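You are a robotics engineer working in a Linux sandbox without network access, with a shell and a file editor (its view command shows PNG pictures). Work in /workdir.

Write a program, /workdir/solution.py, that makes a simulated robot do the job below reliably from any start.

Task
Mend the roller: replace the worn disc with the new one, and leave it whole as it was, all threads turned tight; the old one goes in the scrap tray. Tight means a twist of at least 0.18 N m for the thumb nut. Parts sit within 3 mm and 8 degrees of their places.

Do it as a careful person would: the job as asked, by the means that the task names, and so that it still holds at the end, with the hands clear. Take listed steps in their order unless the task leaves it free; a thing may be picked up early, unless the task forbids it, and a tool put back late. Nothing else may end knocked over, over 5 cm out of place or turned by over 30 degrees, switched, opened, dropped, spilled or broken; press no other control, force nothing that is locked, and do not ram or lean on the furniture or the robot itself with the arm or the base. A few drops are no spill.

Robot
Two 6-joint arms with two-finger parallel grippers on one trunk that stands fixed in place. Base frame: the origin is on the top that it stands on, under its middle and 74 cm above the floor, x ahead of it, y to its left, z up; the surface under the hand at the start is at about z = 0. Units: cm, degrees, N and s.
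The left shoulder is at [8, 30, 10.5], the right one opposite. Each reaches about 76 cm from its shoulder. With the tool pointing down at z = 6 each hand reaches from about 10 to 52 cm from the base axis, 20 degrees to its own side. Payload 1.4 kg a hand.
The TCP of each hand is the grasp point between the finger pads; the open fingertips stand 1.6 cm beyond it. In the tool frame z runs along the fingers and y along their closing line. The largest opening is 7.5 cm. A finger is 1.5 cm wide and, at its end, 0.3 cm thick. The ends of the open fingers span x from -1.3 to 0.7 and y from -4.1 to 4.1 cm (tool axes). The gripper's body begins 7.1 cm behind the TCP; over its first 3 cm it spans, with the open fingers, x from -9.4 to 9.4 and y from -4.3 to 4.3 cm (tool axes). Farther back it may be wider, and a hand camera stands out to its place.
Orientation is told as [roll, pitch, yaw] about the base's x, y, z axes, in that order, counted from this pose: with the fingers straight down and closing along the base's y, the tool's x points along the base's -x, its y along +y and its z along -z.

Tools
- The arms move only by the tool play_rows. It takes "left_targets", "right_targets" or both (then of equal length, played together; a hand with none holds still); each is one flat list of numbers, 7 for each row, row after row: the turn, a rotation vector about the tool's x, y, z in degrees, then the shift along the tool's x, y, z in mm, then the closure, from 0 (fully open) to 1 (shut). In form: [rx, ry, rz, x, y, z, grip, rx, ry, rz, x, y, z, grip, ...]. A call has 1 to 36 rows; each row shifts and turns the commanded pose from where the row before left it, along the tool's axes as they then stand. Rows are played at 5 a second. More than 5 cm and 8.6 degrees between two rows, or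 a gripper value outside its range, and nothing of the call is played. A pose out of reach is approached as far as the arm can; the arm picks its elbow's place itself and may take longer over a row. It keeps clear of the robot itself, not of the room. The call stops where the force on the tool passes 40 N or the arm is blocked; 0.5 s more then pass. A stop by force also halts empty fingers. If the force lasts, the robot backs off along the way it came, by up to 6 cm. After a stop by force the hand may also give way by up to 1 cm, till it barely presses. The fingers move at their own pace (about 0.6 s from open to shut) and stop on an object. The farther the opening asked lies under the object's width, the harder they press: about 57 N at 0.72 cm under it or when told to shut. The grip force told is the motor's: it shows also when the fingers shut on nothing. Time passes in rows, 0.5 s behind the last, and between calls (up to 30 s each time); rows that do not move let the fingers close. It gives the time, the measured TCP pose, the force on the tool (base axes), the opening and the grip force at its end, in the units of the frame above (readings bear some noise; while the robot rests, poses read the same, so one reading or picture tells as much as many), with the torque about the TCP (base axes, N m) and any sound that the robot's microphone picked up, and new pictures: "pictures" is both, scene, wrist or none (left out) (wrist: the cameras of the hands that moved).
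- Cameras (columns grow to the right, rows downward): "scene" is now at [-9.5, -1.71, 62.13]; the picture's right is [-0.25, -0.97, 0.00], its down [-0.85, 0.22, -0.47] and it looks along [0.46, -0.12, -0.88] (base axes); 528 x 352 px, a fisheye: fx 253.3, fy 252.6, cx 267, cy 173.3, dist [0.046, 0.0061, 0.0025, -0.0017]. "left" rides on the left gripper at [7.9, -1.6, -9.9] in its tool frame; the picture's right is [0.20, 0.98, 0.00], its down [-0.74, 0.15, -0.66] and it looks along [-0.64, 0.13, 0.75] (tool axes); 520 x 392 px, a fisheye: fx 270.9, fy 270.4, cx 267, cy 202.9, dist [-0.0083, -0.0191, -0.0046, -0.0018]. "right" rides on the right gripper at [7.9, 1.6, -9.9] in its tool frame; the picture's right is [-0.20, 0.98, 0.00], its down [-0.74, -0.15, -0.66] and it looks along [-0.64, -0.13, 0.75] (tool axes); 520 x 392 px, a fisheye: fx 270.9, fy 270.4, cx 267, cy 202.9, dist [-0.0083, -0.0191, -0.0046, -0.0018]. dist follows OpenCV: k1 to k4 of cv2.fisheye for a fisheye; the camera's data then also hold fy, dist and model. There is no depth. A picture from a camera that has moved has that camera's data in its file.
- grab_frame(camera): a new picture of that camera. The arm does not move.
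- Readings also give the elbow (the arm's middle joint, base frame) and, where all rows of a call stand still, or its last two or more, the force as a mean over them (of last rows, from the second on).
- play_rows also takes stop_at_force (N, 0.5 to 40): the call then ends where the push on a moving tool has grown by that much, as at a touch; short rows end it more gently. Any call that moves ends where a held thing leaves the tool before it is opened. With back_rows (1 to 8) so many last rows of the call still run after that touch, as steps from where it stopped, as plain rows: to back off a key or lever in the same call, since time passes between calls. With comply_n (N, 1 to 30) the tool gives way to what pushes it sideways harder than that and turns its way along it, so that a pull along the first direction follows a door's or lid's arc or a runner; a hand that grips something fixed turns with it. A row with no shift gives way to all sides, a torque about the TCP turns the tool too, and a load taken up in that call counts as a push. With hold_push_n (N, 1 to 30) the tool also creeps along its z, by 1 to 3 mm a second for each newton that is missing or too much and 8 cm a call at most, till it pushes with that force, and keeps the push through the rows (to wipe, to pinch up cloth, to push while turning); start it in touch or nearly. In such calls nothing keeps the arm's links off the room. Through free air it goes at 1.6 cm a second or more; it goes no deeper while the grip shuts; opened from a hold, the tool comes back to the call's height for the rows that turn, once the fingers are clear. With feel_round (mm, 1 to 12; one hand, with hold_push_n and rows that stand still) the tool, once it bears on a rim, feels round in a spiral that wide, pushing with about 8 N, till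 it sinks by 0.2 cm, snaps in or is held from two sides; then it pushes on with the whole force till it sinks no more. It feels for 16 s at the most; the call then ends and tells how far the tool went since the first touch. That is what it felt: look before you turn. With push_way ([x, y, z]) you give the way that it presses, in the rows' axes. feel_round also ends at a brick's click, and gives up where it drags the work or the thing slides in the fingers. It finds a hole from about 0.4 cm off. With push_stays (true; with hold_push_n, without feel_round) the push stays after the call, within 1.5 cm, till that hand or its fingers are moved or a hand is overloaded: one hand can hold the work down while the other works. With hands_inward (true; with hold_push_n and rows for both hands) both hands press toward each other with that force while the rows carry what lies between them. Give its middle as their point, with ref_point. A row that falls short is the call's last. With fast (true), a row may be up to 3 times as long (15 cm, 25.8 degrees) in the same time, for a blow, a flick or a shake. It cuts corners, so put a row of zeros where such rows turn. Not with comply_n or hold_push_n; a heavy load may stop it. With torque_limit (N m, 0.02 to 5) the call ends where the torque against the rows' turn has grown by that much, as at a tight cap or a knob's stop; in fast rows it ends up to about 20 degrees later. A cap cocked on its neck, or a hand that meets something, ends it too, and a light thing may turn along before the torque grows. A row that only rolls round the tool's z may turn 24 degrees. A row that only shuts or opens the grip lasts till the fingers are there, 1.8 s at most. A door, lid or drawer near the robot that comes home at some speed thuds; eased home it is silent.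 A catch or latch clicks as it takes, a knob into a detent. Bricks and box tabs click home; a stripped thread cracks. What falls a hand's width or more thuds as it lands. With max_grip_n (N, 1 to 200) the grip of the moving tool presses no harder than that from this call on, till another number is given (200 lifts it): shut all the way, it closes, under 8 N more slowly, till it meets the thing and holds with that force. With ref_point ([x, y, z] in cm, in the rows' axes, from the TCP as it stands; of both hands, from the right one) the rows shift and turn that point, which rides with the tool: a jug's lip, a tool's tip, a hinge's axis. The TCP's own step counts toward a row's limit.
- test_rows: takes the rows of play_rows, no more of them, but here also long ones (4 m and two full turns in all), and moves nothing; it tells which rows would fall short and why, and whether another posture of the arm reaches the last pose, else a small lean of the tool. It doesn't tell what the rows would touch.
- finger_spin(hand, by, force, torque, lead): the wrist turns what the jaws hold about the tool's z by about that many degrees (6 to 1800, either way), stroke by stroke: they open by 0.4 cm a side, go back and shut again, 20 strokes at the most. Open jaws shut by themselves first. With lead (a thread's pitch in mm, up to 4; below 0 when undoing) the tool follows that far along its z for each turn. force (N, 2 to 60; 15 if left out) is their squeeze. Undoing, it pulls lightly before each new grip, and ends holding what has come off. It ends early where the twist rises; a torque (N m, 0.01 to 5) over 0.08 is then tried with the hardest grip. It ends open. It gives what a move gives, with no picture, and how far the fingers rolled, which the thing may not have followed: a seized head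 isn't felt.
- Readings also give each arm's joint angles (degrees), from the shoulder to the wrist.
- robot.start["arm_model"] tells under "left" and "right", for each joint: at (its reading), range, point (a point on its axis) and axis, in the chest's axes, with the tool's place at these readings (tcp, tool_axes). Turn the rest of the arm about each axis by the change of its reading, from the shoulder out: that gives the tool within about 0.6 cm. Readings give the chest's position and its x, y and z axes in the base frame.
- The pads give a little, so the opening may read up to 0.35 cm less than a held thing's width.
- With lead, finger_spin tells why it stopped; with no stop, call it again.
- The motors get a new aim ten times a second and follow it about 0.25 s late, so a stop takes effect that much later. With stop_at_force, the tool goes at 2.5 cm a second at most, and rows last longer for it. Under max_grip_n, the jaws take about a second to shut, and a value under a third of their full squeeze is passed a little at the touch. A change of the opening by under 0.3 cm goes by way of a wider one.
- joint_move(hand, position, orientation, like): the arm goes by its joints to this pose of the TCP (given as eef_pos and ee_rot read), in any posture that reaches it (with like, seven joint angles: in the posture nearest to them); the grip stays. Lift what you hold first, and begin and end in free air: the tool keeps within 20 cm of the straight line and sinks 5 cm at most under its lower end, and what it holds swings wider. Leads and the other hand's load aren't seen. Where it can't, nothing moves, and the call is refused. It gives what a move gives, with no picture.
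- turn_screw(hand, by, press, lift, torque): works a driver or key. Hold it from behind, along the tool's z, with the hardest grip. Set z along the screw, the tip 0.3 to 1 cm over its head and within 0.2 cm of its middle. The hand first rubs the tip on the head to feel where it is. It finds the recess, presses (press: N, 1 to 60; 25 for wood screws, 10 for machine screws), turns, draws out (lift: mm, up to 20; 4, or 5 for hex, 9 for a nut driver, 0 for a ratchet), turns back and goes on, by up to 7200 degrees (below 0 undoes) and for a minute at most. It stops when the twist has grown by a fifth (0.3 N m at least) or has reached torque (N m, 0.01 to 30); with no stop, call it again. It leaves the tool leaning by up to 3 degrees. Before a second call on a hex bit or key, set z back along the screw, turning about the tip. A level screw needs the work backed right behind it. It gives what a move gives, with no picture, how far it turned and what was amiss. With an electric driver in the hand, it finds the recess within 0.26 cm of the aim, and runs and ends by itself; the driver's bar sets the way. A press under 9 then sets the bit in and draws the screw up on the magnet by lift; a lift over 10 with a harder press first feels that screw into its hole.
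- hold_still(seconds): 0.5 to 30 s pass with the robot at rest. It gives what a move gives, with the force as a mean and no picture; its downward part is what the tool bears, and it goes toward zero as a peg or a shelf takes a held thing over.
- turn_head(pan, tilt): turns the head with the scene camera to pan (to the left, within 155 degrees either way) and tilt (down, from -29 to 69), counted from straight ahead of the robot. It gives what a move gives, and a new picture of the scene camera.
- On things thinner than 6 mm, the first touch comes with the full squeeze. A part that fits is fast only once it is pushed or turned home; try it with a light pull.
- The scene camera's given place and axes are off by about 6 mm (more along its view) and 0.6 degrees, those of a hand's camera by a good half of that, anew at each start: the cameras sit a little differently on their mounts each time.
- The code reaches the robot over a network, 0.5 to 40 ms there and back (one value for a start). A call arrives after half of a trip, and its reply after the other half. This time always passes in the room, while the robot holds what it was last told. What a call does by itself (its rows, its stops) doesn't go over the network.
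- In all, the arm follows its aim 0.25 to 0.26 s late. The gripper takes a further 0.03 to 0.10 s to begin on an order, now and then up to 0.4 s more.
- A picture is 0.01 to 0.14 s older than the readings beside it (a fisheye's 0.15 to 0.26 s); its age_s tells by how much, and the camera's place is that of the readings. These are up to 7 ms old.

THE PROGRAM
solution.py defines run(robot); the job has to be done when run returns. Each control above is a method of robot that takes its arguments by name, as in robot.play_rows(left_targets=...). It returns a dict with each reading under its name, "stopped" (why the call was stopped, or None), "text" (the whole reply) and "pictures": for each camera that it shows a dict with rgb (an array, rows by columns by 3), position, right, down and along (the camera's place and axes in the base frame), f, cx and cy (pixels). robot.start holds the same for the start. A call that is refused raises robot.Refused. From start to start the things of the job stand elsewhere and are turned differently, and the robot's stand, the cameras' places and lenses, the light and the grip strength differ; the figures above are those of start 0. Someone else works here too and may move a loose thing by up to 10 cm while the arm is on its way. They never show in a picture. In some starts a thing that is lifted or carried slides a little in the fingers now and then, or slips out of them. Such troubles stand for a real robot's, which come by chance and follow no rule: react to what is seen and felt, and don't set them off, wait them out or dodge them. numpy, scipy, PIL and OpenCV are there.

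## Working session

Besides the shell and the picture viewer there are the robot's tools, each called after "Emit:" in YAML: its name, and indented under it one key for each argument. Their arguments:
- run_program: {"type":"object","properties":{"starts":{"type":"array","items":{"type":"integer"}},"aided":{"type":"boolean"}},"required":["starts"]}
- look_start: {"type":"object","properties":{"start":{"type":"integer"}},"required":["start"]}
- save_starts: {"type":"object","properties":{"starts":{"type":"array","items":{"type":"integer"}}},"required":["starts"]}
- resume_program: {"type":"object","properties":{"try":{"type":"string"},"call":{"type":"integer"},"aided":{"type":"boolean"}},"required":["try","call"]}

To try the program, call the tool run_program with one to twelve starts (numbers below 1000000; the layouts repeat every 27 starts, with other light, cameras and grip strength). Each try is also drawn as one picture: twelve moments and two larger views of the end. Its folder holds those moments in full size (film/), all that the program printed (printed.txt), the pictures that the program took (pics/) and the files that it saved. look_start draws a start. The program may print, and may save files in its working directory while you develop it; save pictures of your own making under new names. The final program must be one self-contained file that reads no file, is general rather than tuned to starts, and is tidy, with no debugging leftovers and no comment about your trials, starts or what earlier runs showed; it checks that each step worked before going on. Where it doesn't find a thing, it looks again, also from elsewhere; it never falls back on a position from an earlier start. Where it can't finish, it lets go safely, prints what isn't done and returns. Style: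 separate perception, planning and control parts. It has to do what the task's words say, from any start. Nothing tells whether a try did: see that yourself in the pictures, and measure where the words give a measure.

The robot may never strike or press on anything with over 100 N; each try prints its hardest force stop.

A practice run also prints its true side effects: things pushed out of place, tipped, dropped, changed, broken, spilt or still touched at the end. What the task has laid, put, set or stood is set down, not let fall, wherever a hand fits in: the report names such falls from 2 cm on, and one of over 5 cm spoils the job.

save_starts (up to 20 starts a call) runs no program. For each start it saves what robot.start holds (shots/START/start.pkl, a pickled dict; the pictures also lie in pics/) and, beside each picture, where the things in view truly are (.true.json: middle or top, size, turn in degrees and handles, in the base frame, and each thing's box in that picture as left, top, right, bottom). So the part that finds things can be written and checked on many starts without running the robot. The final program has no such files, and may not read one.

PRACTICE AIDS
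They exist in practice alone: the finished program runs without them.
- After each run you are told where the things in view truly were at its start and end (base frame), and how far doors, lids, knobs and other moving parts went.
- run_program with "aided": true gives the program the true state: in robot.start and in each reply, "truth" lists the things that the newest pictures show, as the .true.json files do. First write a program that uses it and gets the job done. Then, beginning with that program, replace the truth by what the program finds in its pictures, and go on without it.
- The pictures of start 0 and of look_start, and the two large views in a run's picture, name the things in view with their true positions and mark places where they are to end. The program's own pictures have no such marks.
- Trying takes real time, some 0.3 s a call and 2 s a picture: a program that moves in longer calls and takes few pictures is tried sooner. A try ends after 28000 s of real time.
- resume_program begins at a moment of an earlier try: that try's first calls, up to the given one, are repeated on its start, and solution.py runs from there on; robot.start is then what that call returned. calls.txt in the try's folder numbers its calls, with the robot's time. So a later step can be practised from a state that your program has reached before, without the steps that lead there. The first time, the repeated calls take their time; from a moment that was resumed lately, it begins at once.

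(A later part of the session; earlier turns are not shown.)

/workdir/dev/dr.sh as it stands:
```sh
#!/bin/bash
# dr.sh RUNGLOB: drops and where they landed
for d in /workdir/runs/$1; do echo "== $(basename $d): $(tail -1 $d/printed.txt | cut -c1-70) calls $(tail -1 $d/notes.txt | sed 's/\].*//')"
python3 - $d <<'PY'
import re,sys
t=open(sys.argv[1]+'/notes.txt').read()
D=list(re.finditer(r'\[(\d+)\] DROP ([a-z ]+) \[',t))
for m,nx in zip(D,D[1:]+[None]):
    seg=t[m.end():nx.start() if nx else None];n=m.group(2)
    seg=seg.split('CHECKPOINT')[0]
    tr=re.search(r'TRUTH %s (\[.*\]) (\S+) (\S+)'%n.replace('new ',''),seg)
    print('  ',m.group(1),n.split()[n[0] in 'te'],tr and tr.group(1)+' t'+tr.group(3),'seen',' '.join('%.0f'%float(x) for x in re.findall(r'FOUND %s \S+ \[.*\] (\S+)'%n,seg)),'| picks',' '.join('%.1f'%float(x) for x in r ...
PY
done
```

```bash
cd /workdir/dev; ./dr.sh '024_*' | cut -c1-200
```

```text
== 024_start16: The roller is mended, its nut is tight, and the worn disc is in the sc calls [474
   175 new [26.0, -7.0, 11.6] t0 seen  | picks 
   196 flange [25.8, -7.2, 15.0] t39 seen 0 0 0 | picks 8.0 2.8
   239 flange [19.0, 2.3, 0.5] t180 seen 0 0 0 | picks 2.0
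   301 nut [26.0, -7.0, 15.2] t0 seen  | picks 
   322 nut [26.0, -7.0, 15.2] t0 seen  | picks 
== 024_start17: Stopped: the end flange was not found within reach. Not done: fit the  calls [308
   183 new [26.0, -2.0, 11.6] t0 seen  | picks 
   208 flange [22.8, -9.9, 0.5] t180 seen 0 0 0 | picks 2.0
   237 flange [35.3, 1.5, 2.2] t58 seen  | picks 1.8 0.2 -4.2 0.8
== 024_start18: The roller is mended, its nut is tight, and the worn disc is in the sc calls [441
   182 new [21.0, -7.0, 11.6] t0 seen  | picks 
   223 flange [21.0, -7.0, 13.1] t0 seen  | picks 
   247 nut [20.3, -7.1, 15.2] t49 seen 0 0 1 | picks 7.7 2.5
   289 nut [21.0, -7.0, 15.2] t0 seen  | picks 
== 024_start19: Stopped: the end flange was not found within reach. Not done: fit the  calls [388
   182 new [26.0, -2.0, 11.6] t0 seen  | picks 
   205 flange [39.6, -4.8, 0.5] t180 seen 0 0 0 | picks -0.1
   234 flange [32.1, -4.9, 2.2] t90 seen 94 91 94 97 1 | picks 1.2 -1.8 1.7 -2.0 3.6 -1.2 -1.1 -0.9 0.9 -1.6 1.3 1.7 0.9 -1.4 -1.9
== 024_start21: Stopped: the thumb nut was not found within reach. Not done: fit and t calls [394
   200 new [26.2, -7.0, 13.2] t7 seen  | picks 
   219 new [26.0, -6.8, 13.2] t8 seen  | picks 
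   280 flange [33.7, 9.8, 0.5] t180 seen 0 0 0 | picks 0.8
   306 flange [26.0, -7.1, 13.1] t180 seen  | picks 
   329 nut [58.4, -123.0, 2.0] t90 seen  | picks 0.4 -0.6 0.6
== 024_start22: The roller is mended, its nut is tight, and the worn disc is in the sc calls [923
   181 new [37.6, 7.2, 1.0] t0 seen 0 0 0 | picks 0.7
   208 new [26.0, 3.0, 11.6] t0 seen  | picks 
   231 flange [23.9, -5.6, 0.8] t173 seen 7 7 7 | picks 2.3
   258 flange [6.3, -2.0, 2.2] t90 seen 0 13 6 6 6 12 19 4 9 89 90 90 90 90 91 91 91 90 90 90 90 0 0 0 0 | picks 2.2 2.8 0.4 1.1 2.3 2.5 4.4 2.1 3.1 2.1 2.2 2.1 0.3 0.6 1.0 0.8 0.5 2.0 2.0 2.3 0.8 2.9
   564 nut [35.2, -5.3, 0.9] t0 seen 1 1 4 0 0 | picks 0.6 -0.3
   602 nut [31.5, -16.5, 0.9] t180 seen 180 180 179 177 180 180 179 90 90 90 180 171 171 171 90 90 90 90 8 8 4 0 0 1 | picks 1.5 0.9 0.0 1.4 3.0 2.4 3.4 2.1 2.3 3.0
== 024_start23: The roller is mended, its nut is tight, and the worn disc is in the sc calls [562
   176 new [29.8, 38.3, 2.8] t90 seen 89 89 88 88 88 88 0 0 0 0 0 | picks 2.3 2.0 2.6 2.4 2.6 2.5
   241 new [26.0, 3.0, 11.6] t180 seen  | picks 
   263 flange [16.6, 24.3, 0.5] t0 seen 0 0 1 0 0 0 | picks -0.1 2.6
   311 flange [25.8, 4.8, 14.8] t90 seen 0 1 1 | picks 9.5 0.9
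   387 nut [26.0, 3.0, 15.2] t0 seen  | picks 
   408 nut [26.0, 3.0, 15.2] t0 seen  | picks 
== 024_start25: Stopped: the end flange was not found within reach. Not done: fit the  calls [301
   172 new [26.0, -12.0, 11.6] t0 seen  | picks 
   194 flange [64.2, 98.7, 2.2] t97 seen 7 | picks 0.8 1.1 0.7 1.3 0.4 -1.8 2.4 1.0 1.0 2.2
```

```bash
cd /workdir && cat build.sh && ./build.sh f_job.py final && wc solution.py && wc -l src/*.py && cat dev/ln.sh
```

```text
#!/bin/bash
# build.sh MAIN [final | checkpoint files...]: dev build keeps #DEV lines and the recorder
cd /workdir/src
M=$1; shift
if [ "$1" = final ]; then cat a_geom.py b_shapes.py c_*.py d_plan.py e_arm.py $M | grep -v '#DEV' > ../solution.py
else cat a_geom.py b_shapes.py c_*.py d_plan.py e_arm.py $M z_dev.py > ../solution.py
  cd ..; python3 -c "import sys;print('_CK =',{f:open(f,'rb').read().hex() for f in sys.argv[1:]})" "$@" >> solution.py; fi
python3 -m py_compile /workdir/solution.py
 1813  9713 83705 solution.py
  131 src/a_geom.py
  107 src/b_shapes.py
  224 src/c_percep.py
   96 src/c_scene.py
  146 src/c_things.py
  341 src/d_plan.py
  244 src/e_arm.py
  550 src/f_job.py
   29 src/x1.py
   10 src/x10.py
   45 src/x2.py
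   14 src/x3.py
   13 src/x4.py
   17 src/x5.py
   21 src/x6.py
   19 src/x7.py
   12 src/x8.py
   21 src/x9.py
   59 src/z_dev.py
 2099 total
#!/bin/bash
# ln.sh RUN FROM TO [exclude]
awk -v a=$2 -v b=$3 '{ if (match($0,/^\[[0-9]+\]/)) n=substr($0,2,RLENGTH-2)+0; if (n>=a && n<=b) print }' /workdir/runs/$1/notes.txt | grep -vE "${4:-XXXX}" | cut -c1-250 | sed 's/np.float64//g; s/array//g; s/  \. play_r//; s/  */ /g'
```

```bash
cd /workdir && cat src/f_job.py
```

```text
# ======================================================================================
# The job
# ======================================================================================

PITCH = 0.125
THREAD_START = NUT_SEAT + 6 * PITCH  # where the loose nut rests on the stud
HEX_SHOULDER = DISC_SEAT + 1.7       # where a disc rests that is not in line with the shaft
CLEAR_OF_STUD = STUD_TOP + 1.5
TIGHT = 0.18 + 0.27                  # N m: what is asked, and a margin for the wrist's friction
HEAD_POSES = ((0, 60), (-25, 62), (25, 62))
BRISK, GENTLE = {"fast": True, "turn_step": 18}, {"turn_step": 4.5}
ATTEMPTS = 8
# Offsets at which a part is tried on the stud; the camera is least sure along its view (x).
PROBES = [(x, y, 0) for x, y in ((0, 0), (0.15, 0), (-0.15, 0), (0, 0.15), (0, -0.15), (0.3, 0),
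                                 (-0.3, 0))]


class Job:
    def __init__(self, robot):
        if robot.start['time'] > 0: return  #DEV
        self.robot, self.bench = robot, Bench()
        self.arms = {side: Arm(robot, side) for side in ("left", "right")}
        self.working = None  # the one arm that is over the bench

    # ---- moving about

    def travel(self, arm, goal):
        if self.working is not arm:
            self.withdraw()
            self.working = arm
        arm.travel(goal, self.bench.obstacles(arm.model))

    def withdraw(self):
        if self.working:
            self.travel(self.working, self.working.model.rest_pose())
            self.working = None

    def nearest_arm(self, *points):
        return min(self.arms.values(),
                   key=lambda arm: length(np.array(points) - arm.kinematics.foot).max())

    # ---- looking

    def cover_fixtures(self, picture, own_arm=None):
        """A copy without the robot, the roller and the leaflet, which pictures the same parts."""
        picture, strings, bench = copy(picture), [TRUNK_BALLS], self.bench
        for arm in self.arms.values():
            strings += arm.model.balls(arm.joints, arm.hand)[:1 if arm is own_arm else 3]
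        picture.cover([(DARK, cylinder(radius, max(z - radius, 0), z + radius, 8) + [x, y, 0])
                       for x, y, z, radius in np.vstack(strings)], 2)
        for frame, shape in ((bench.stand, bench.roller_shape()), (bench.leaflet, LEAFLET)):
            if frame is not None:
                picture.cover(placed(shape, frame), 2)
        if own_arm and own_arm.load:
            picture.cover(placed(vague(own_arm.load), own_arm.held), 4)
        return picture

    def head_pictures(self):
        for pan, tilt in HEAD_POSES:
            self.withdraw()
            reply = self.robot.turn_head(pan=pan, tilt=tilt)
            yield self.cover_fixtures(Picture(reply["pictures"]["scene"]))

    def look(self, arm, unsure=None):
        """A hand camera's picture, located against the stand where that is in view."""
        picture, bench = arm.look(), self.bench
        shape = bench.roller_shape(but=unsure)
        if unsure:
            shape += [(UNSURE, cylinder(unsure.radius + 0.2, unsure.seat, STUD_TOP + 1.3))]
        if arm.load:
            shape += placed(vague(arm.load), inverse(bench.stand) @ arm.held)
        arm.calibration.learn(picture, arm.reading, arm.joints, shape, bench.stand)
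        _cam(bench, arm, picture)  #DEV
        return picture

    def look_at_table(self, arm):
        return self.cover_fixtures(self.look(arm), arm)

    def overviews(self):
        """Pictures of the table from ever other places."""
        yield from self.head_pictures()
        for arm in self.arms.values():
            for lookout in self.bench.lookouts(arm.model):
                self.travel(arm, lookout)
                yield self.look_at_table(arm)

    def survey(self):
        """Draw the arms aside and find the things with the head's camera."""
        bench = self.bench
        for arm in self.arms.values():
            x, y, _ = arm.tool[:3, 3]
            arm.move(pose([min(x, arm.kinematics.foot[0] + 21), y, 14], TOOL_DOWN), step=3)
            arm.travel(arm.model.rest_pose(), TRUNK_BALLS)
            balls = np.vstack(arm.model.balls(arm.joints, arm.hand))
            bench.resting_arms[arm.side] = balls + [0, 0, 0, AMPLE_ROOM]
        for picture in self.head_pictures():
            if bench.stand is None:
                bench.stand = find_stand(picture, bench.roller_shape())
            if bench.leaflet is None:
                bench.leaflet = find_leaflet(self.cover_fixtures(picture))
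            picture = self.cover_fixtures(picture)
            if bench.tray is None:
                bench.tray = find_tray(picture)
            if bench.stand is not None and bench.tray is not None:
                bench.clutter = clutter_view(picture)
                self.spot(picture, NEW_DISC, WORK_AREA)
                return
        raise Trouble("the roller or the scrap tray was not found")

    def calibrate(self, arm):
        """Locate the arm's camera on its hand, and the hand against the roller."""
        bench = self.bench
        for lookout in bench.lookouts(arm.model):
            self.travel(arm, lookout)
            if arm.find_own_camera():
                break
        for lift in (0, 2, 4):
            self.travel(arm, shifted(bench.side_view(arm.model), lift * UP))
            if self.look(arm).located:
                break
        else:
            raise Trouble(f"the {arm.side} hand's camera does not make out the roller")
        for swing in (35, -35, 0):
            self.travel(arm, bench.top_view(arm.model, swing))
            self.look(arm)

    def prepare(self):
        self.survey()
        first_needed = self.nearest_arm(self.bench.on_axis())
        for arm in sorted(self.arms.values(), key=lambda arm: arm is first_needed):
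            self.calibrate(arm)
        if NEW_DISC not in self.bench.lying:
            next(self.search(NEW_DISC))

    def spot(self, picture, part, region):
        """Note the place where a picture seems to show a part."""
        patch = spot_part(picture, part, region, 0.2 if part in (FLANGE, NEW_DISC) else 0.35)
        if patch is not None:
            self.bench.lying[part] = upright(patch, self.bench.floor(patch))
        return patch is not None

    def search(self, part):
        """Look from ever other places; each step notes a new place where the part may be."""
        region = WORK_AREA.copy()
        for picture in self.overviews():
            if self.spot(picture, part, region):
                region &= length(TABLE - self.bench.lying[part][:3, 3]) > 2 * part.radius
                yield
        raise Trouble(f"the {part.name} was not found within reach")

    def sight(self, arm, part):
        """Look for a lying part with the hand camera; how far off it was, or None if not seen."""
        bench, picture, expected = self.bench, self.look(arm), self.bench.lying[part]
        distance = length((TABLE - part.middle(expected))[..., :2])
        patches = [spot_part(self.cover_fixtures(picture, arm), part, distance < 12, 0.2),
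                   spot_part(picture, part, distance < 4, 0)]
        frame = find_part(picture, part, expected, patches, bench.floor,
                          placed(bench.roller_shape(), bench.stand))
        if frame is None:
            return None
        bench.lying[part] = frame
        return length((frame - expected)[:2, 3]) + 2 * length((frame - expected)[:3, 2])

    def sight_on_shaft(self, arm, part):
        """Note whether a part is on the shaft and how high; True if it is on its seat."""
        bench = self.bench
        heights = {NUT: (NUT_SEAT, (NUT_SEAT + THREAD_START) / 2, THREAD_START),
                   NEW_DISC: (DISC_SEAT, HEX_SHOULDER)}.get(part, (part.seat,))
        pictures = []
        for swing in (0, 40, -40):
            self.travel(arm, bench.top_view(arm.model, swing))
            pictures.append(self.look(arm, unsure=part))
            for height in heights:
                leeway = (0.15, 0.3, 6) if height == HEX_SHOULDER else (0.05, 0.3, 0.5)
                fit = fit_part(pictures[-1], part, bench.on_shaft(height), leeway,
                               placed(bench.roller_shape(but=part), bench.stand))
                if fit and abs(fit.frame[2, 3] - height) < 0.35:
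                    seated = abs(fit.frame[2, 3] - part.seat) < 0.25
                    bench.mounted[part] = part.seat if seated else fit.frame[2, 3]
                    return seated
        bench.mounted.pop(part, None)
        bench.hanging = find_hanging(pictures, part, bench.on_axis(STUD_TOP))
        return False

    def sight_load(self, arm, view):
        """Measure how the held part sits in the fingers; False if it is not made out."""
        arm.move(view)
        picture, roller = self.look(arm), placed(self.bench.roller_shape(), self.bench.stand)
        fit = fit_part(picture, arm.load, arm.held, (0.1, 0.1, 0.5), roller)
        if not fit or length(fit.frame[:3, 3] - arm.held[:3, 3]) > 0.3:
            fit = fit_part(picture, arm.load, arm.held, (0.5, 0.5, 6), roller)
        if fit:
            arm.in_hand = inverse(arm.tool) @ fit.frame
        note('held', _pp(arm.held), 'off axis', transform(inverse(self.bench.stand), arm.held[:3, 3]))  #DEV
        return bool(fit)

    # ---- taking hold

    def take(self, part):
        """Get a part into a hand from wherever it is; the arm that then holds it."""
        bench = self.bench
        if self.working and self.working.load is part:
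            return self.working
        if bench.hanging is not None:
            self.unhook(part)
        if part not in bench.mounted:
            return self.pick_up(part)
        also = [bench.tray[:3, 3]] if part is WORN_DISC else []
        arm = self.nearest_arm(bench.on_axis(), *also)
        if part is NUT:
            self.unscrew(arm)
        else:
            self.pull_off(arm, part, bench.on_shaft(bench.mounted[part]),
                          arm.model.facing(bench.on_axis()), bench.lean_at_roller(arm.model, part))
        return arm

    def plan_pick(self, part, frame, failed=()):
        """The arm that gets at a loose part, if any, and its hand's yaw and lean."""
        plan = self.bench.plan_pick([arm.model for arm in self.arms.values()], part, frame, failed)
        return (self.arms[plan[0].side], plan[1:]) if plan else (None, None)

    def unhook(self, part):
        """Take a part that hangs askew off the stud, and put it on the table."""
        frame, self.bench.hanging = self.bench.hanging, None
        arm, way = self.plan_pick(part, frame)
        if arm is None:
            raise Trouble(f"the {part.name} hangs on the stud, and no hand gets at it")
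        self.pull_off(arm, part, frame, *way)
        self.park(arm)

    def pick_up(self, part):
        """Pick a part up from the table; one that lies askew is first stood upright."""
        bench, search, failed = self.bench, self.search(part), []
        for _ in range(4 * ATTEMPTS):
            if part not in bench.lying:
                next(search)
            arm, way = self.plan_pick(part, bench.lying[part], failed)
            miss = self.hover(arm, part, way) if arm else None
            if miss is None:
                del bench.lying[part]
            elif miss < 2:
                search = self.search(part)
                if self.close_in(arm, part, way):
                    arm.rise(HOVER)
                    if is_upright(arm.held):
                        return arm
                    self.park(arm)
                else:
                    failed.append((arm.side, way[0]))
                    arm.set_opening(part.opening)
                    arm.rise(max(0, HOVER + 2 - arm.tool[2, 3]))
        raise Trouble(f"the {part.name} could not be picked up")

    def over(self, part, way, lift):
        return shifted(self.bench.grip_on(part, self.bench.lying[part], *way), lift * UP)

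    def hover(self, arm, part, way):
        """Look at a lying part from over its place; how far off it was, or None if not seen."""
        arm.set_opening(part.opening)
        with suppress(Blocked):
            for lift in (HOVER, HOVER + 2, HOVER - 1):
                self.travel(arm, self.over(part, way, lift))
                miss = self.sight(arm, part)
                if miss is not None:
                    return miss
        return None

    def close_in(self, arm, part, way):
        """Go down on a lying part, looking on the way, and grip it; False if it is missed."""
        for lift in (part.height + 1, 0.3):
            arm.move(self.over(part, way, lift + 2), self.over(part, way, lift), step=1.5)
            if (self.sight(arm, part) or 0) > 0.8:
                return False
        arm.settle(self.over(part, way, 0))
        if not arm.grasp(part, self.bench.lying[part], part.height - 0.4):
            return False
        del self.bench.lying[part]
        return True

    def reach_over_shaft(self, arm, part, grip, lift):
        arm.set_opening(part.opening)
        self.travel(arm, shifted(grip, lift * UP))
        self.look(arm)
        arm.move(shifted(grip, 0.2 * UP), step=1)
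        self.bench.mounted.pop(part, None)

    def pull_off(self, arm, part, frame, yaw, lean):
        grip, lift = self.bench.grip_on(part, frame, yaw, lean), CLEAR_OF_STUD - part.bottom(frame)
        self.reach_over_shaft(arm, part, grip, lift)
        arm.settle(grip)
        if not arm.grasp(part, frame, 2 * part.radius - 0.6):
            raise Slip(f"the fingers did not find the {part.name} on the shaft")
        arm.move(shifted(grip, lift * UP), step=0.5)

    # ---- putting down

    def stand_on(self, arm, spot, yaw):
        """Lower the held part until it stands, and let go."""
        part = arm.load
        goal = setting_down(part, arm.in_hand, spot, yaw)
        arm.move(shifted(goal, 4 * UP), shifted(goal, 0.6 * UP), step=1.5)
        if not arm.sink(shifted(goal, -2.5 * UP), 0.3, steer=False):
            raise Trouble(f"nothing bears the {part.name} where it was to be set down")
        self.bench.lying[part] = goal @ arm.in_hand
        arm.release()
        arm.rise(HOVER)

    def park(self, arm):
        bench = self.bench
        for _ in range(ATTEMPTS):
            way = bench.plan_parking(arm.model, arm.load, arm.in_hand)
            if way is None:
                break
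            self.travel(arm, shifted(setting_down(arm.load, arm.in_hand, *way), HOVER * UP))
            near = length(TABLE - way[0]) < arm.load.radius + 2
            in_the_way = clutter_view(self.look_at_table(arm)) & near
            note('clutter', in_the_way.sum())  #DEV
            if in_the_way.sum() * CELL ** 2 < 1:
                return self.stand_on(arm, *way)
            bench.clutter |= in_the_way
        raise Trouble(f"there is no room to put down the {arm.load.name}")

    def put_in_tray(self, arm):
        bench = self.bench
        for _ in range(ATTEMPTS):
            way = bench.plan_scrapping(arm.model, arm.in_hand)
            if way is None:
                return self.park(arm)
            self.travel(arm, shifted(setting_down(arm.load, arm.in_hand, *way), HOVER * UP))
            expected, tray = bench.tray, fit_tray(self.look_at_table(arm), bench.tray)
            if tray is None:
                tray = next((found for found in map(find_tray, self.overviews())
                             if found is not None), None)
            if tray is None:
                break
            bench.tray = tray
            if self.working is arm and length(twist_between(expected, tray) * [1, 1, 0, 0, 0, 7]) < 2:
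                return self.stand_on(arm, tray[:3, 3] + TRAY_FLOOR * UP, way[1])
        raise Trouble("the scrap tray was not found again")

    def thread_on(self, arm):
        """Get the held part over the stud's tip; False if it first needs a better grip."""
        bench, part = self.bench, arm.load
        yaw = bench.mounting_yaw(part, arm.in_hand, arm.model.facing(bench.on_axis()))

        def above_tip(lift, aside=(0, 0, 0)):
            point = bench.on_axis(STUD_TOP + lift) + turn(UP * yaw * DEG) @ aside
            return carrying(arm.in_hand, point, yaw)

        def in_reach():
            tool = above_tip(1.5)
            return tilt_of(tool) > 180 - LEAN_AHEAD and arm.model.solve(tool)[1] > 1

        if not in_reach():
            return False
        self.travel(arm, above_tip(1.5))
        for aside in PROBES:
            if not any(self.sight_load(arm, above_tip(1.5, (-back, 0, 0))) for back in (0, 2, 5)):
                break
            yaw = bench.mounting_yaw(part, arm.in_hand, yaw)
            if not in_reach():
                break
            arm.move(above_tip(1.2, aside), above_tip(0.7, aside))
            arm.sink(above_tip(-0.4, aside), 0.15, steer=True)
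            note('probe', aside, arm.held[2, 3])  #DEV
            if arm.held[2, 3] < STUD_TOP - 0.3:
                return True
            arm.move(above_tip(1.5))
        return False

    def slide_down(self, arm, height):
        """Lower the held part on the shaft, turning it where it catches; False if it is stuck."""
        yaw = arm.yaw

        def at(level, angle=0):
            return carrying(arm.in_hand, self.bench.on_axis(level), yaw + angle)

        for twist in (6, 12, 35, 0):
            arm.sink(at(height - 0.5), 0.3, steer=False)
            if arm.held[2, 3] < height + 0.4:
                return True
            arm.move(*[at(arm.held[2, 3] - 0.4, angle) for angle in (twist, -twist, 0)],
                     turn_step=2, torque_limit=0.25)
        if arm.held[2, 3] < STUD_TOP - 1.2:  # it cannot fall off, and may drop home once let go
            return True
        arm.move(at(CLEAR_OF_STUD), step=0.5)
        return False

    # ---- the nut

    def nut_grip(self, arm):
        """How the fingers hold the nut on the stud: high enough not to drag the flange round."""
        lean = self.bench.lean_at_roller(arm.model, NUT)
        return inverse(hand_pose((NUT.tip_height + 0.25) * UP, 0, lean))

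    def stroke_angle(self, arm):
        return wrap(arm.yaw - arm.model.facing(self.bench.on_axis()))

    def swing(self, arm, heights, angles, **options):
        """Turn the hand about the shaft, with the nut's place in it at the given heights."""
        facing = arm.model.facing(self.bench.on_axis())
        count = int(abs(angles[1] - angles[0]) / options.get("turn_step", 8) / 0.9) + 2
        return arm.move(*[carrying(arm.in_hand, self.bench.on_axis(height), facing + angle)
                          for height, angle in zip(np.linspace(*heights, count),
                                                   np.linspace(*angles, count))][1:], **options)

    def regrip_nut(self, arm, height, angle, grip_force, look):
        """Swing the open hand to angle and shut the fingers on the nut."""
        self.swing(arm, (height, height), (self.stroke_angle(arm), angle), fast=True, turn_step=24)
        if look:
            self.look(arm, unsure=NUT)
            arm.settle(carrying(arm.in_hand, self.bench.on_axis(height), arm.yaw))
        arm.set_opening(0, max_grip_n=grip_force)
        if abs(arm.opening - 2 * NUT.radius) > 0.5:
            raise Slip("the fingers did not find the thumb nut on the stud")

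    def let_go_of_nut(self, arm, height):
        unstrained = arm.as_read(carrying(arm.in_hand, self.bench.on_axis(height), arm.yaw))
        arm.load, arm.in_hand = None, self.nut_grip(arm)
        arm.play([unstrained] * 2, [1.0, arm.closure_for(NUT.opening)], max_grip_n=FIRM_GRIP)

    def unscrew(self, arm):
        """Undo the nut stroke by stroke, pulling lightly, until it comes away."""
        bench, half = self.bench, STROKE / 2
        height, arm.in_hand = bench.mounted[NUT], self.nut_grip(arm)
        grip = carrying(arm.in_hand, bench.on_axis(height), arm.model.facing(bench.on_axis()))
        self.reach_over_shaft(arm, NUT, grip, CLEAR_OF_STUD - height)
        for stroke in range(30):
            self.regrip_nut(arm, height, -half, FIRM_GRIP, look=stroke % 8 == 0)
            before = arm.tool
            self.swing(arm, (height, height + 0.6), (-half, -half))  # a loose nut jams if pressed
            self.swing(arm, (height + 0.6, height + 0.8), (-half, half), **(BRISK if stroke else {}))
            note('rise', stroke, arm.tool[2, 3] - before[2, 3])  #DEV
            if arm.tool[2, 3] - before[2, 3] > 0.45:
                arm.load, arm.in_hand = NUT, inverse(before) @ bench.on_shaft(height)
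                self.swing(arm, (height + 0.8, CLEAR_OF_STUD), (half, half), step=0.5)
                return
            height = min(height + PITCH * STROKE / 360, THREAD_START + 0.2)
            self.let_go_of_nut(arm, height)
        raise Trouble("the thumb nut does not come off")

    def screw_down(self, arm):
        """Run the nut down with a light grip, the last part by feel; True once it is tight."""
        half, height, running = STROKE / 2, THREAD_START, True
        for stroke in range(24):
            first, tight = self.stroke_angle(arm), False
            if running:
                aim = height - 0.3 if stroke < 3 else height  # pressing makes the thread take
                free = self.swing(arm, (aim, aim), (first, -half), max_grip_n=LIGHT_GRIP,
                                  torque_limit=0.2, **(BRISK if stroke else GENTLE))
            else:
                free, tight = True, self.tighten(arm, height)
            height = max(height - PITCH * (first - self.stroke_angle(arm)) / 360, NUT.seat)
            note('stroke', stroke, free, self.stroke_angle(arm), height, _pp(arm.held))  #DEV
            self.let_go_of_nut(arm, height)
            if tight:
                return True
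            running = free and height > NUT.seat + PITCH * (STROKE + 20) / 360
            self.regrip_nut(arm, height, half, LIGHT_GRIP if running else FIRM_GRIP,
                            look=stroke % 6 == 0 or not running)
        self.let_go_of_nut(arm, height)
        return False

    def tighten(self, arm, height):
        """One stroke in small steps, with the torque read at rest; True once it is enough."""
        for angle in np.arange(STROKE / 2, -STROKE / 2, -3):
            self.swing(arm, (height, height), (angle, angle - 3), rest=2)
            note('tighten', angle, arm.torque[2], _tp(arm.tool))  #DEV
            if arm.torque[2] > TIGHT:
                return True
        return False

    # ---- the steps

    def persist(self, part, attempt):
        """Repeat an attempt on a part until it has worked, finding the part again after a slip."""
        for _ in range(ATTEMPTS):
            try:
                if attempt(part):
                    return
            except Slip as slip:
                print(slip)
                arm = self.working
                arm.set_opening(part.opening)
                self.travel(arm, self.bench.top_view(arm.model))
                self.sight_on_shaft(arm, part)
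        raise Trouble(f"the {part.name} did not get to its place")

    def set_aside(self, part):
        arm = self.take(part)
        self.park(arm)
        return self.sight(arm, part) is not None

    def scrap(self, part):
        arm = self.take(part)
        self.put_in_tray(arm)
        return self.sight(arm, part) is not None and self.bench.in_tray(part)

    def mount(self, part):
        if part is not NUT and self.bench.mounted.get(part) == part.seat:
            return True
        arm, secure = self.take(part), True
        height = THREAD_START if part is NUT else part.seat
        if not (self.thread_on(arm) and self.slide_down(arm, height)):
            self.park(arm)
            return False
        if part is NUT:
            secure = self.screw_down(arm)
        else:
            arm.release()
        arm.rise(STUD_TOP + 3.5 - arm.tool[2, 3])
        return self.sight_on_shaft(arm, part) and secure

    def steps(self):
        return [("find the things", self.prepare)] + [
            (f"{words} the {part.name}", partial(self.persist, part, attempt))
            for words, part, attempt in (
                ("take off", NUT, self.set_aside), ("take off", FLANGE, self.set_aside),
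                ("scrap", WORN_DISC, self.scrap), ("fit", NEW_DISC, self.mount),
                ("fit", FLANGE, self.mount), ("fit and tighten", NUT, self.mount))
        ] + [("move the hands clear", self.withdraw)]

    def give_up(self):
        """Put down what is held, open the fingers and move the hands clear."""
        for arm in self.arms.values():
            with suppress(Trouble, self.robot.Refused):
                if arm.load:
                    self.park(arm)
                if arm is self.working:
                    arm.set_opening(arm.FULL_OPENING)
                    arm.rise(3)
                    self.withdraw()


def run(robot):
    job = Job(robot)
    job, first = (job, 0) if robot.start['time'] == 0 else restore(robot)  #DEV
    steps = job.steps()
    for index, (_, step) in enumerate(steps):
        if index < first: continue  #DEV
        try:
            step()
            checkpoint(job, index + 1)  #DEV
        except (Trouble, robot.Refused) as trouble:
            note('TROUBLE', _tb.format_exc())  #DEV
            job.give_up()
            print(f"Stopped: {trouble}. Not done:", "; ".join(name for name, _ in steps[index:]))
            return
    print("The roller is mended, its nut is tight, and the worn disc is in the scrap tray.")
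    return job  #DEV
```

Emit:
run_program:
  starts: [64,65,66,67,68,69,70,71,72,73,74,75]

```text
start 64: the program ran to its end; ended at 546 s after 383 calls; force stops 0; side effects: none; picture: runs/025_start64/film.png
truly, at the start (base frame, cm): disc middle [31.0, 8.0, 6.0], turned -90.0 degrees; nylon spacer middle [31.0, 8.0, 7.4], turned -90.0 degrees; disc middle [31.0, 8.0, 8.8], turned -90.0 degrees; disc middle [27.4, -6.1, 1.0], turned 108.0 degrees; end flange middle [31.0, 8.0, 13.1], turned -90.0 degrees; thumb nut middle [31.0, 8.0, 14.5], turned -90.0 degrees; worn disc middle [31.0, 8.0, 11.6], turned -90.0 degrees; roll scrap top [29.5, 34.3, 0.4], turned -66.0 degrees; scrap tray middle [29.5, 34.3, 1.8], turned -66.0 degrees; roller leaflet middle [53.0, 13.9, 13.3], turned -85.0 degrees
truly, at the end (base frame, cm): disc middle [31.0, 8.0, 6.0], turned -90.0 degrees; disc middle [31.0, 8.0, 8.8], turned -90.0 degrees; disc middle [31.0, 8.0, 11.6], turned 90.0 degrees; end flange middle [31.0, 8.0, 13.1], turned -90.0 degrees; thumb nut middle [31.0, 8.0, 14.5], turned 164.0 degrees; worn disc middle [29.4, 34.5, 1.4], turned -28.0 degrees; roll scrap top [29.5, 34.3, 0.4], turned -66.0 degrees; scrap tray middle [29.5, 34.3, 1.8], turned -66.0 degrees; roller leaflet middle [53.0, 13.9, 13.3], turned -85.0 degrees
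The roller is mended, its nut is tight, and the worn disc is in the scrap tray.

start 65: the program ran to its end; ended at 542 s after 377 calls; force stops 0; side effects: none; picture: runs/025_start65/film.png
truly, at the start (base frame, cm): disc middle [26.0, 3.0, 6.0], turned -90.0 degrees; disc middle [26.0, 3.0, 8.8], turned -90.0 degrees; disc middle [28.6, -14.1, 1.0], turned -131.0 degrees; end flange middle [26.0, 3.0, 13.1], turned -90.0 degrees; thumb nut middle [26.0, 3.0, 14.5], turned -90.0 degrees; worn disc middle [26.0, 3.0, 11.6], turned -90.0 degrees; roll scrap top [28.2, 29.9, 0.4], turned -63.0 degrees; scrap tray middle [28.2, 29.9, 1.8], turned -63.0 degrees; roller leaflet middle [49.5, -10.7, 13.3], turned -97.0 degrees
truly, at the end (base frame, cm): disc middle [26.0, 3.0, 6.0], turned -90.0 degrees; disc middle [26.0, 3.0, 8.8], turned -90.0 degrees; disc middle [26.0, 3.0, 11.6], turned -90.0 degrees; end flange middle [26.1, 3.0, 13.1], turned -127.0 degrees; thumb nut middle [26.0, 3.0, 14.5], turned 136.0 degrees; worn disc middle [28.1, 30.1, 1.4], turned -23.0 degrees; roll scrap top [28.2, 29.9, 0.4], turned -63.0 degrees; scrap tray middle [28.2, 29.9, 1.8], turned -63.0 degrees; roller leaflet middle [49.5, -10.7, 13.3], turned -97.0 degrees
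The roller is mended, its nut is tight, and the worn disc is in the scrap tray.

start 66: the program ran to its end; ended at 540 s after 404 calls; force stops 0; side effects: none; picture: runs/025_start66/film.png
truly, at the start (base frame, cm): disc middle [26.0, -2.0, 6.0], turned -90.0 degrees; disc middle [26.0, -2.0, 8.8], turned -90.0 degrees; disc middle [15.9, -7.2, 1.0], turned -112.0 degrees; end flange middle [26.0, -2.0, 13.1], turned -90.0 degrees; thumb nut middle [26.0, -2.0, 14.5], turned -90.0 degrees; worn disc middle [26.0, -2.0, 11.6], turned -90.0 degrees; roll scrap top [18.7, 14.7, 0.4], turned -62.0 degrees; scrap tray middle [18.7, 14.7, 1.8], turned -62.0 degrees; roller leaflet middle [46.0, 0.7, 13.3], turned -86.0 degrees
truly, at the end (base frame, cm): disc middle [26.0, -2.0, 6.0], turned -90.0 degrees; nylon spacer middle [26.0, -2.0, 7.4], turned -90.0 degrees; disc middle [26.0, -2.0, 8.8], turned -90.0 degrees; nylon spacer middle [26.0, -2.0, 10.2], turned -90.0 degrees; disc middle [26.0, -2.0, 11.6], turned -150.0 degrees; end flange middle [26.0, -2.0, 13.1], turned -60.0 degrees; thumb nut middle [26.0, -2.0, 14.5], turned 174.0 degrees; worn disc middle [18.8, 14.8, 1.4], turned -36.0 degrees; roll scrap top [18.8, 14.7, 0.4], turned -62.0 degrees; scrap tray middle [18.8, 14.7, 1.8], turned -62.0 degrees
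The roller is mended, its nut is tight, and the worn disc is in the scrap tray.

start 67: the program ran to its end; ended at 573 s after 396 calls; force stops 0; side effects: none; picture: runs/025_start67/film.png
truly, at the start (base frame, cm): disc middle [31.0, -7.0, 6.0], turned -90.0 degrees; nylon spacer middle [31.0, -7.0, 7.4], turned -90.0 degrees; disc middle [31.0, -7.0, 8.8], turned -90.0 degrees; disc middle [29.2, 4.7, 1.0], turned 160.0 degrees; end flange middle [31.0, -7.0, 13.1], turned -90.0 degrees; thumb nut middle [31.0, -7.0, 14.5], turned -90.0 degrees; worn disc middle [31.0, -7.0, 11.6], turned -90.0 degrees; roll scrap top [35.9, 19.6, 0.4], turned -52.0 degrees; scrap tray middle [35.9, 19.6, 1.8], turned -52.0 degrees; roller leaflet middle [53.6, -14.8, 13.3], turned -89.0 degrees
truly, at the end (base frame, cm): disc middle [31.0, -7.0, 6.0], turned -90.0 degrees; disc middle [31.0, -7.0, 8.8], turned -90.0 degrees; disc middle [31.0, -7.0, 11.6], turned 90.0 degrees; end flange middle [31.0, -7.1, 13.1], turned -127.0 degrees; thumb nut middle [31.0, -7.0, 14.5], turned 169.0 degrees; worn disc middle [35.9, 19.7, 1.4], turned -29.0 degrees; roll scrap top [35.9, 19.6, 0.4], turned -52.0 degrees; scrap tray middle [35.9, 19.6, 1.8], turned -52.0 degrees; roller leaflet middle [53.6, -14.8, 13.3], turned -89.0 degrees
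The roller is mended, its nut is tight, and the worn disc is in the scrap tray.

start 68: the program ran to its end; ended at 539 s after 389 calls; force stops 0; side effects: none; picture: runs/025_start68/film.png
truly, at the start (base frame, cm): disc middle [31.0, -2.0, 6.0], turned -90.0 degrees; disc middle [31.0, -2.0, 8.8], turned -90.0 degrees; disc middle [33.2, -17.8, 1.0], turned 25.0 degrees; end flange middle [31.0, -2.0, 13.1], turned -90.0 degrees; thumb nut middle [31.0, -2.0, 14.5], turned -90.0 degrees; worn disc middle [31.0, -2.0, 11.6], turned -90.0 degrees; roll scrap top [37.5, 13.2, 0.4], turned -91.0 degrees; scrap tray middle [37.5, 13.2, 1.8], turned -91.0 degrees; roller leaflet middle [57.0, -6.4, 13.3], turned -91.0 degrees
truly, at the end (base frame, cm): disc middle [31.0, -2.0, 6.0], turned -90.0 degrees; disc middle [31.0, -2.0, 8.8], turned -90.0 degrees; nylon spacer middle [31.0, -2.0, 10.2], turned -90.0 degrees; disc middle [31.0, -2.0, 11.6], turned 30.0 degrees; end flange middle [31.0, -2.1, 13.1], turned -100.0 degrees; thumb nut middle [31.0, -2.0, 14.5], turned 175.0 degrees; worn disc middle [37.5, 13.4, 1.4], turned -70.0 degrees; roll scrap top [37.5, 13.2, 0.4], turned -91.0 degrees; scrap tray middle [37.5, 13.2, 1.8], turned -91.0 degrees
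The roller is mended, its nut is tight, and the worn disc is in the scrap tray.

start 69: the program ran to its end; ended at 540 s after 380 calls; force stops 0; side effects: none; picture: runs/025_start69/film.png
truly, at the start (base frame, cm): disc middle [31.0, -2.0, 6.0], turned -90.0 degrees; disc middle [31.0, -2.0, 8.8], turned -90.0 degrees; disc middle [25.8, -25.1, 1.0], turned -157.0 degrees; end flange middle [31.0, -2.0, 13.1], turned -90.0 degrees; thumb nut middle [31.0, -2.0, 14.5], turned -90.0 degrees; worn disc middle [31.0, -2.0, 11.6], turned -90.0 degrees; roll scrap top [26.2, 19.2, 0.4], turned -114.0 degrees; scrap tray middle [26.2, 19.2, 1.8], turned -114.0 degrees; roller leaflet middle [54.3, 0.2, 13.3], turned -97.0 degrees
truly, at the end (base frame, cm): disc middle [31.0, -2.0, 6.0], turned -90.0 degrees; disc middle [31.0, -2.0, 8.8], turned -90.0 degrees; disc middle [31.0, -2.0, 11.6], turned -90.0 degrees; end flange middle [31.0, -1.9, 13.1], turned -121.0 degrees; thumb nut middle [31.0, -2.0, 14.5], turned 173.0 degrees; worn disc middle [26.3, 19.4, 1.4], turned -89.0 degrees; roll scrap top [26.2, 19.2, 0.4], turned -114.0 degrees; scrap tray middle [26.2, 19.2, 1.8], turned -114.0 degrees
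The roller is mended, its nut is tight, and the worn disc is in the scrap tray.

start 70: the program ran to its end; ended at 576 s after 396 calls; force stops 0; side effects: none; picture: runs/025_start70/film.png
truly, at the start (base frame, cm): disc middle [26.0, -7.0, 6.0], turned -90.0 degrees; disc middle [26.0, -7.0, 8.8], turned -90.0 degrees; disc middle [19.1, -18.5, 1.0], turned -39.0 degrees; end flange middle [26.0, -7.0, 13.1], turned -90.0 degrees; thumb nut middle [26.0, -7.0, 14.5], turned -90.0 degrees; worn disc middle [26.0, -7.0, 11.6], turned -90.0 degrees; roll scrap top [27.7, 16.8, 0.4], turned -54.0 degrees; scrap tray middle [27.7, 16.8, 1.8], turned -54.0 degrees; roller leaflet middle [50.8, -4.3, 13.3], turned -91.0 degrees
truly, at the end (base frame, cm): disc middle [26.0, -7.0, 6.0], turned -90.0 degrees; disc middle [26.0, -7.0, 8.8], turned -90.0 degrees; nylon spacer middle [26.0, -7.0, 10.2], turned -90.0 degrees; disc middle [26.0, -7.0, 11.6], turned -30.0 degrees; end flange middle [26.0, -7.0, 13.1], turned -91.0 degrees; thumb nut middle [26.0, -7.0, 14.5], turned 174.0 degrees; worn disc middle [27.6, 17.0, 1.4], turned -10.0 degrees; roll scrap top [27.7, 16.8, 0.4], turned -54.0 degrees; scrap tray middle [27.7, 16.8, 1.8], turned -54.0 degrees
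The roller is mended, its nut is tight, and the worn disc is in the scrap tray.

start 71: the program ran to its end; ended at 595 s after 381 calls; force stops 0; side effects: none; picture: runs/025_start71/film.png
truly, at the start (base frame, cm): disc middle [26.0, -2.0, 6.0], turned -90.0 degrees; disc middle [26.0, -2.0, 8.8], turned -90.0 degrees; disc middle [28.1, -22.7, 1.0], turned 170.0 degrees; end flange middle [26.0, -2.0, 13.1], turned -90.0 degrees; thumb nut middle [26.0, -2.0, 14.5], turned -90.0 degrees; worn disc middle [26.0, -2.0, 11.6], turned -90.0 degrees; roll scrap top [22.7, 17.1, 0.4], turned -83.0 degrees; scrap tray middle [22.7, 17.1, 1.8], turned -83.0 degrees; roller leaflet middle [44.7, 0.3, 13.3], turned -87.0 degrees
truly, at the end (base frame, cm): disc middle [26.0, -2.0, 6.0], turned -90.0 degrees; nylon spacer middle [26.0, -2.0, 7.4], turned -90.0 degrees; disc middle [26.0, -2.0, 8.8], turned -90.0 degrees; nylon spacer middle [26.0, -2.0, 10.2], turned -90.0 degrees; disc middle [26.0, -2.0, 11.6], turned -150.0 degrees; end flange middle [26.1, -2.0, 13.1], turned -60.0 degrees; thumb nut middle [26.0, -2.0, 14.5], turned 174.0 degrees; worn disc middle [22.6, 17.3, 1.4], turned -35.0 degrees; roll scrap top [22.7, 17.1, 0.4], turned -83.0 degrees; scrap tray middle [22.7, 17.1, 1.8], turned -83.0 degrees
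The roller is mended, its nut is tight, and the worn disc is in the scrap tray.

start 72: the program ran to its end; ended at 551 s after 381 calls; force stops 0; side effects: none; picture: runs/025_start72/film.png
truly, at the start (base frame, cm): disc middle [21.0, -7.0, 6.0], turned -90.0 degrees; disc middle [21.0, -7.0, 8.8], turned -90.0 degrees; disc middle [25.4, -18.9, 1.0], turned 62.0 degrees; end flange middle [21.0, -7.0, 13.1], turned -90.0 degrees; thumb nut middle [21.0, -7.0, 14.5], turned -90.0 degrees; worn disc middle [21.0, -7.0, 11.6], turned -90.0 degrees; roll scrap top [21.2, 10.4, 0.4], turned -72.0 degrees; roller leaflet middle [43.9, -5.9, 13.3], turned -85.0 degrees; scrap tray middle [21.2, 10.4, 1.8], turned -72.0 degrees
truly, at the end (base frame, cm): disc middle [21.0, -7.0, 6.0], turned -90.0 degrees; nylon spacer middle [21.0, -7.0, 7.4], turned -90.0 degrees; disc middle [21.0, -7.0, 8.8], turned -90.0 degrees; nylon spacer middle [21.0, -7.0, 10.2], turned -90.0 degrees; disc middle [21.0, -7.0, 11.6], turned 91.0 degrees; end flange middle [21.1, -7.0, 13.1], turned -121.0 degrees; thumb nut middle [21.0, -7.0, 14.5], turned -125.0 degrees; worn disc middle [21.1, 10.3, 1.4], turned -30.0 degrees; roll scrap top [21.2, 10.4, 0.4], turned -72.0 degrees; scrap tray middle [21.2, 10.4, 1.8], turned -72.0 degrees; roller leaflet middle [43.9, -5.9, 13.3], turned -85.0 degrees
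The roller is mended, its nut is tight, and the worn disc is in the scrap tray.

start 73: the program ran to its end; ended at 543 s after 391 calls; force stops 0; side effects: none; picture: runs/025_start73/film.png
truly, at the start (base frame, cm): disc middle [26.0, -2.0, 6.0], turned -90.0 degrees; disc middle [26.0, -2.0, 8.8], turned -90.0 degrees; disc middle [34.0, 5.5, 1.0], turned 37.0 degrees; end flange middle [26.0, -2.0, 13.1], turned -90.0 degrees; thumb nut middle [26.0, -2.0, 14.5], turned -90.0 degrees; worn disc middle [26.0, -2.0, 11.6], turned -90.0 degrees; roll scrap top [24.4, 21.1, 0.4], turned -102.0 degrees; scrap tray middle [24.4, 21.1, 1.8], turned -102.0 degrees; roller leaflet middle [51.3, -10.2, 13.3], turned -93.0 degrees
truly, at the end (base frame, cm): disc middle [26.0, -2.0, 6.0], turned -90.0 degrees; disc middle [26.0, -2.0, 8.8], turned -90.0 degrees; disc middle [26.0, -2.0, 11.6], turned 90.0 degrees; end flange middle [26.1, -2.0, 13.1], turned 3.0 degrees; thumb nut middle [26.0, -2.0, 14.5], turned 139.0 degrees; worn disc middle [24.3, 21.2, 1.4], turned -25.0 degrees; roll scrap top [24.4, 21.1, 0.4], turned -102.0 degrees; scrap tray middle [24.4, 21.1, 1.8], turned -102.0 degrees; roller leaflet middle [51.3, -10.2, 13.3], turned -93.0 degrees
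The roller is mended, its nut is tight, and the worn disc is in the scrap tray.

start 74: the program ran to its end; ended at 540 s after 378 calls; force stops 0; side effects: none; picture: runs/025_start74/film.png
truly, at the start (base frame, cm): disc middle [26.0, -12.0, 6.0], turned -90.0 degrees; nylon spacer middle [26.0, -12.0, 7.4], turned -90.0 degrees; disc middle [26.0, -12.0, 8.8], turned -90.0 degrees; nylon spacer middle [26.0, -12.0, 10.2], turned -90.0 degrees; disc middle [25.8, -39.2, 1.0], turned 61.0 degrees; end flange middle [26.0, -12.0, 13.1], turned -90.0 degrees; thumb nut middle [26.0, -12.0, 14.5], turned -90.0 degrees; worn disc middle [26.0, -12.0, 11.6], turned -90.0 degrees; roll scrap top [18.4, 6.2, 0.4], turned -119.0 degrees; roller leaflet middle [48.2, -12.0, 13.3], turned -92.0 degrees; scrap tray middle [18.4, 6.2, 1.8], turned -119.0 degrees
truly, at the end (base frame, cm): disc middle [26.0, -12.0, 6.0], turned -90.0 degrees; nylon spacer middle [26.0, -12.0, 7.4], turned -90.0 degrees; disc middle [26.0, -12.0, 8.8], turned -90.0 degrees; nylon spacer middle [26.0, -12.0, 10.2], turned -90.0 degrees; disc middle [26.0, -12.0, 11.6], turned 150.0 degrees; end flange middle [26.0, -12.0, 13.1], turned -120.0 degrees; thumb nut middle [26.0, -12.0, 14.5], turned 161.0 degrees; worn disc middle [18.3, 6.5, 1.4], turned -8.0 degrees; roll scrap top [18.4, 6.2, 0.4], turned -119.0 degrees; roller leaflet middle [48.2, -12.0, 13.3], turned -92.0 degrees; scrap tray middle [18.4, 6.2, 1.8], turned -119.0 degrees
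The roller is mended, its nut is tight, and the worn disc is in the scrap tray.

start 75: the program ran to its end; ended at 548 s after 392 calls; force stops 0; side effects: none; picture: runs/025_start75/film.png
truly, at the start (base frame, cm): disc middle [26.0, -7.0, 6.0], turned -90.0 degrees; disc middle [26.0, -7.0, 8.8], turned -90.0 degrees; disc middle [25.9, -30.9, 1.0], turned 152.0 degrees; end flange middle [26.0, -7.0, 13.1], turned -90.0 degrees; thumb nut middle [26.0, -7.0, 14.5], turned -90.0 degrees; worn disc middle [26.0, -7.0, 11.6], turned -90.0 degrees; roll scrap top [20.2, 14.2, 0.4], turned -115.0 degrees; scrap tray middle [20.2, 14.2, 1.8], turned -115.0 degrees; roller leaflet middle [48.7, -3.4, 13.3], turned -81.0 degrees
truly, at the end (base frame, cm): disc middle [26.0, -7.0, 6.0], turned -90.0 degrees; nylon spacer middle [26.0, -7.0, 7.4], turned -90.0 degrees; disc middle [26.0, -7.0, 8.8], turned -90.0 degrees; nylon spacer middle [26.0, -7.0, 10.2], turned -90.0 degrees; disc middle [26.0, -7.0, 11.6], turned 150.0 degrees; end flange middle [26.0, -7.0, 13.1], turned -62.0 degrees; thumb nut middle [26.0, -7.0, 14.5], turned -159.0 degrees; worn disc middle [20.4, 14.2, 1.4], turned -27.0 degrees; roll scrap top [20.2, 14.2, 0.4], turned -115.0 degrees; scrap tray middle [20.2, 14.2, 1.8], turned -115.0 degrees
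The roller is mended, its nut is tight, and the worn disc is in the scrap tray.
```

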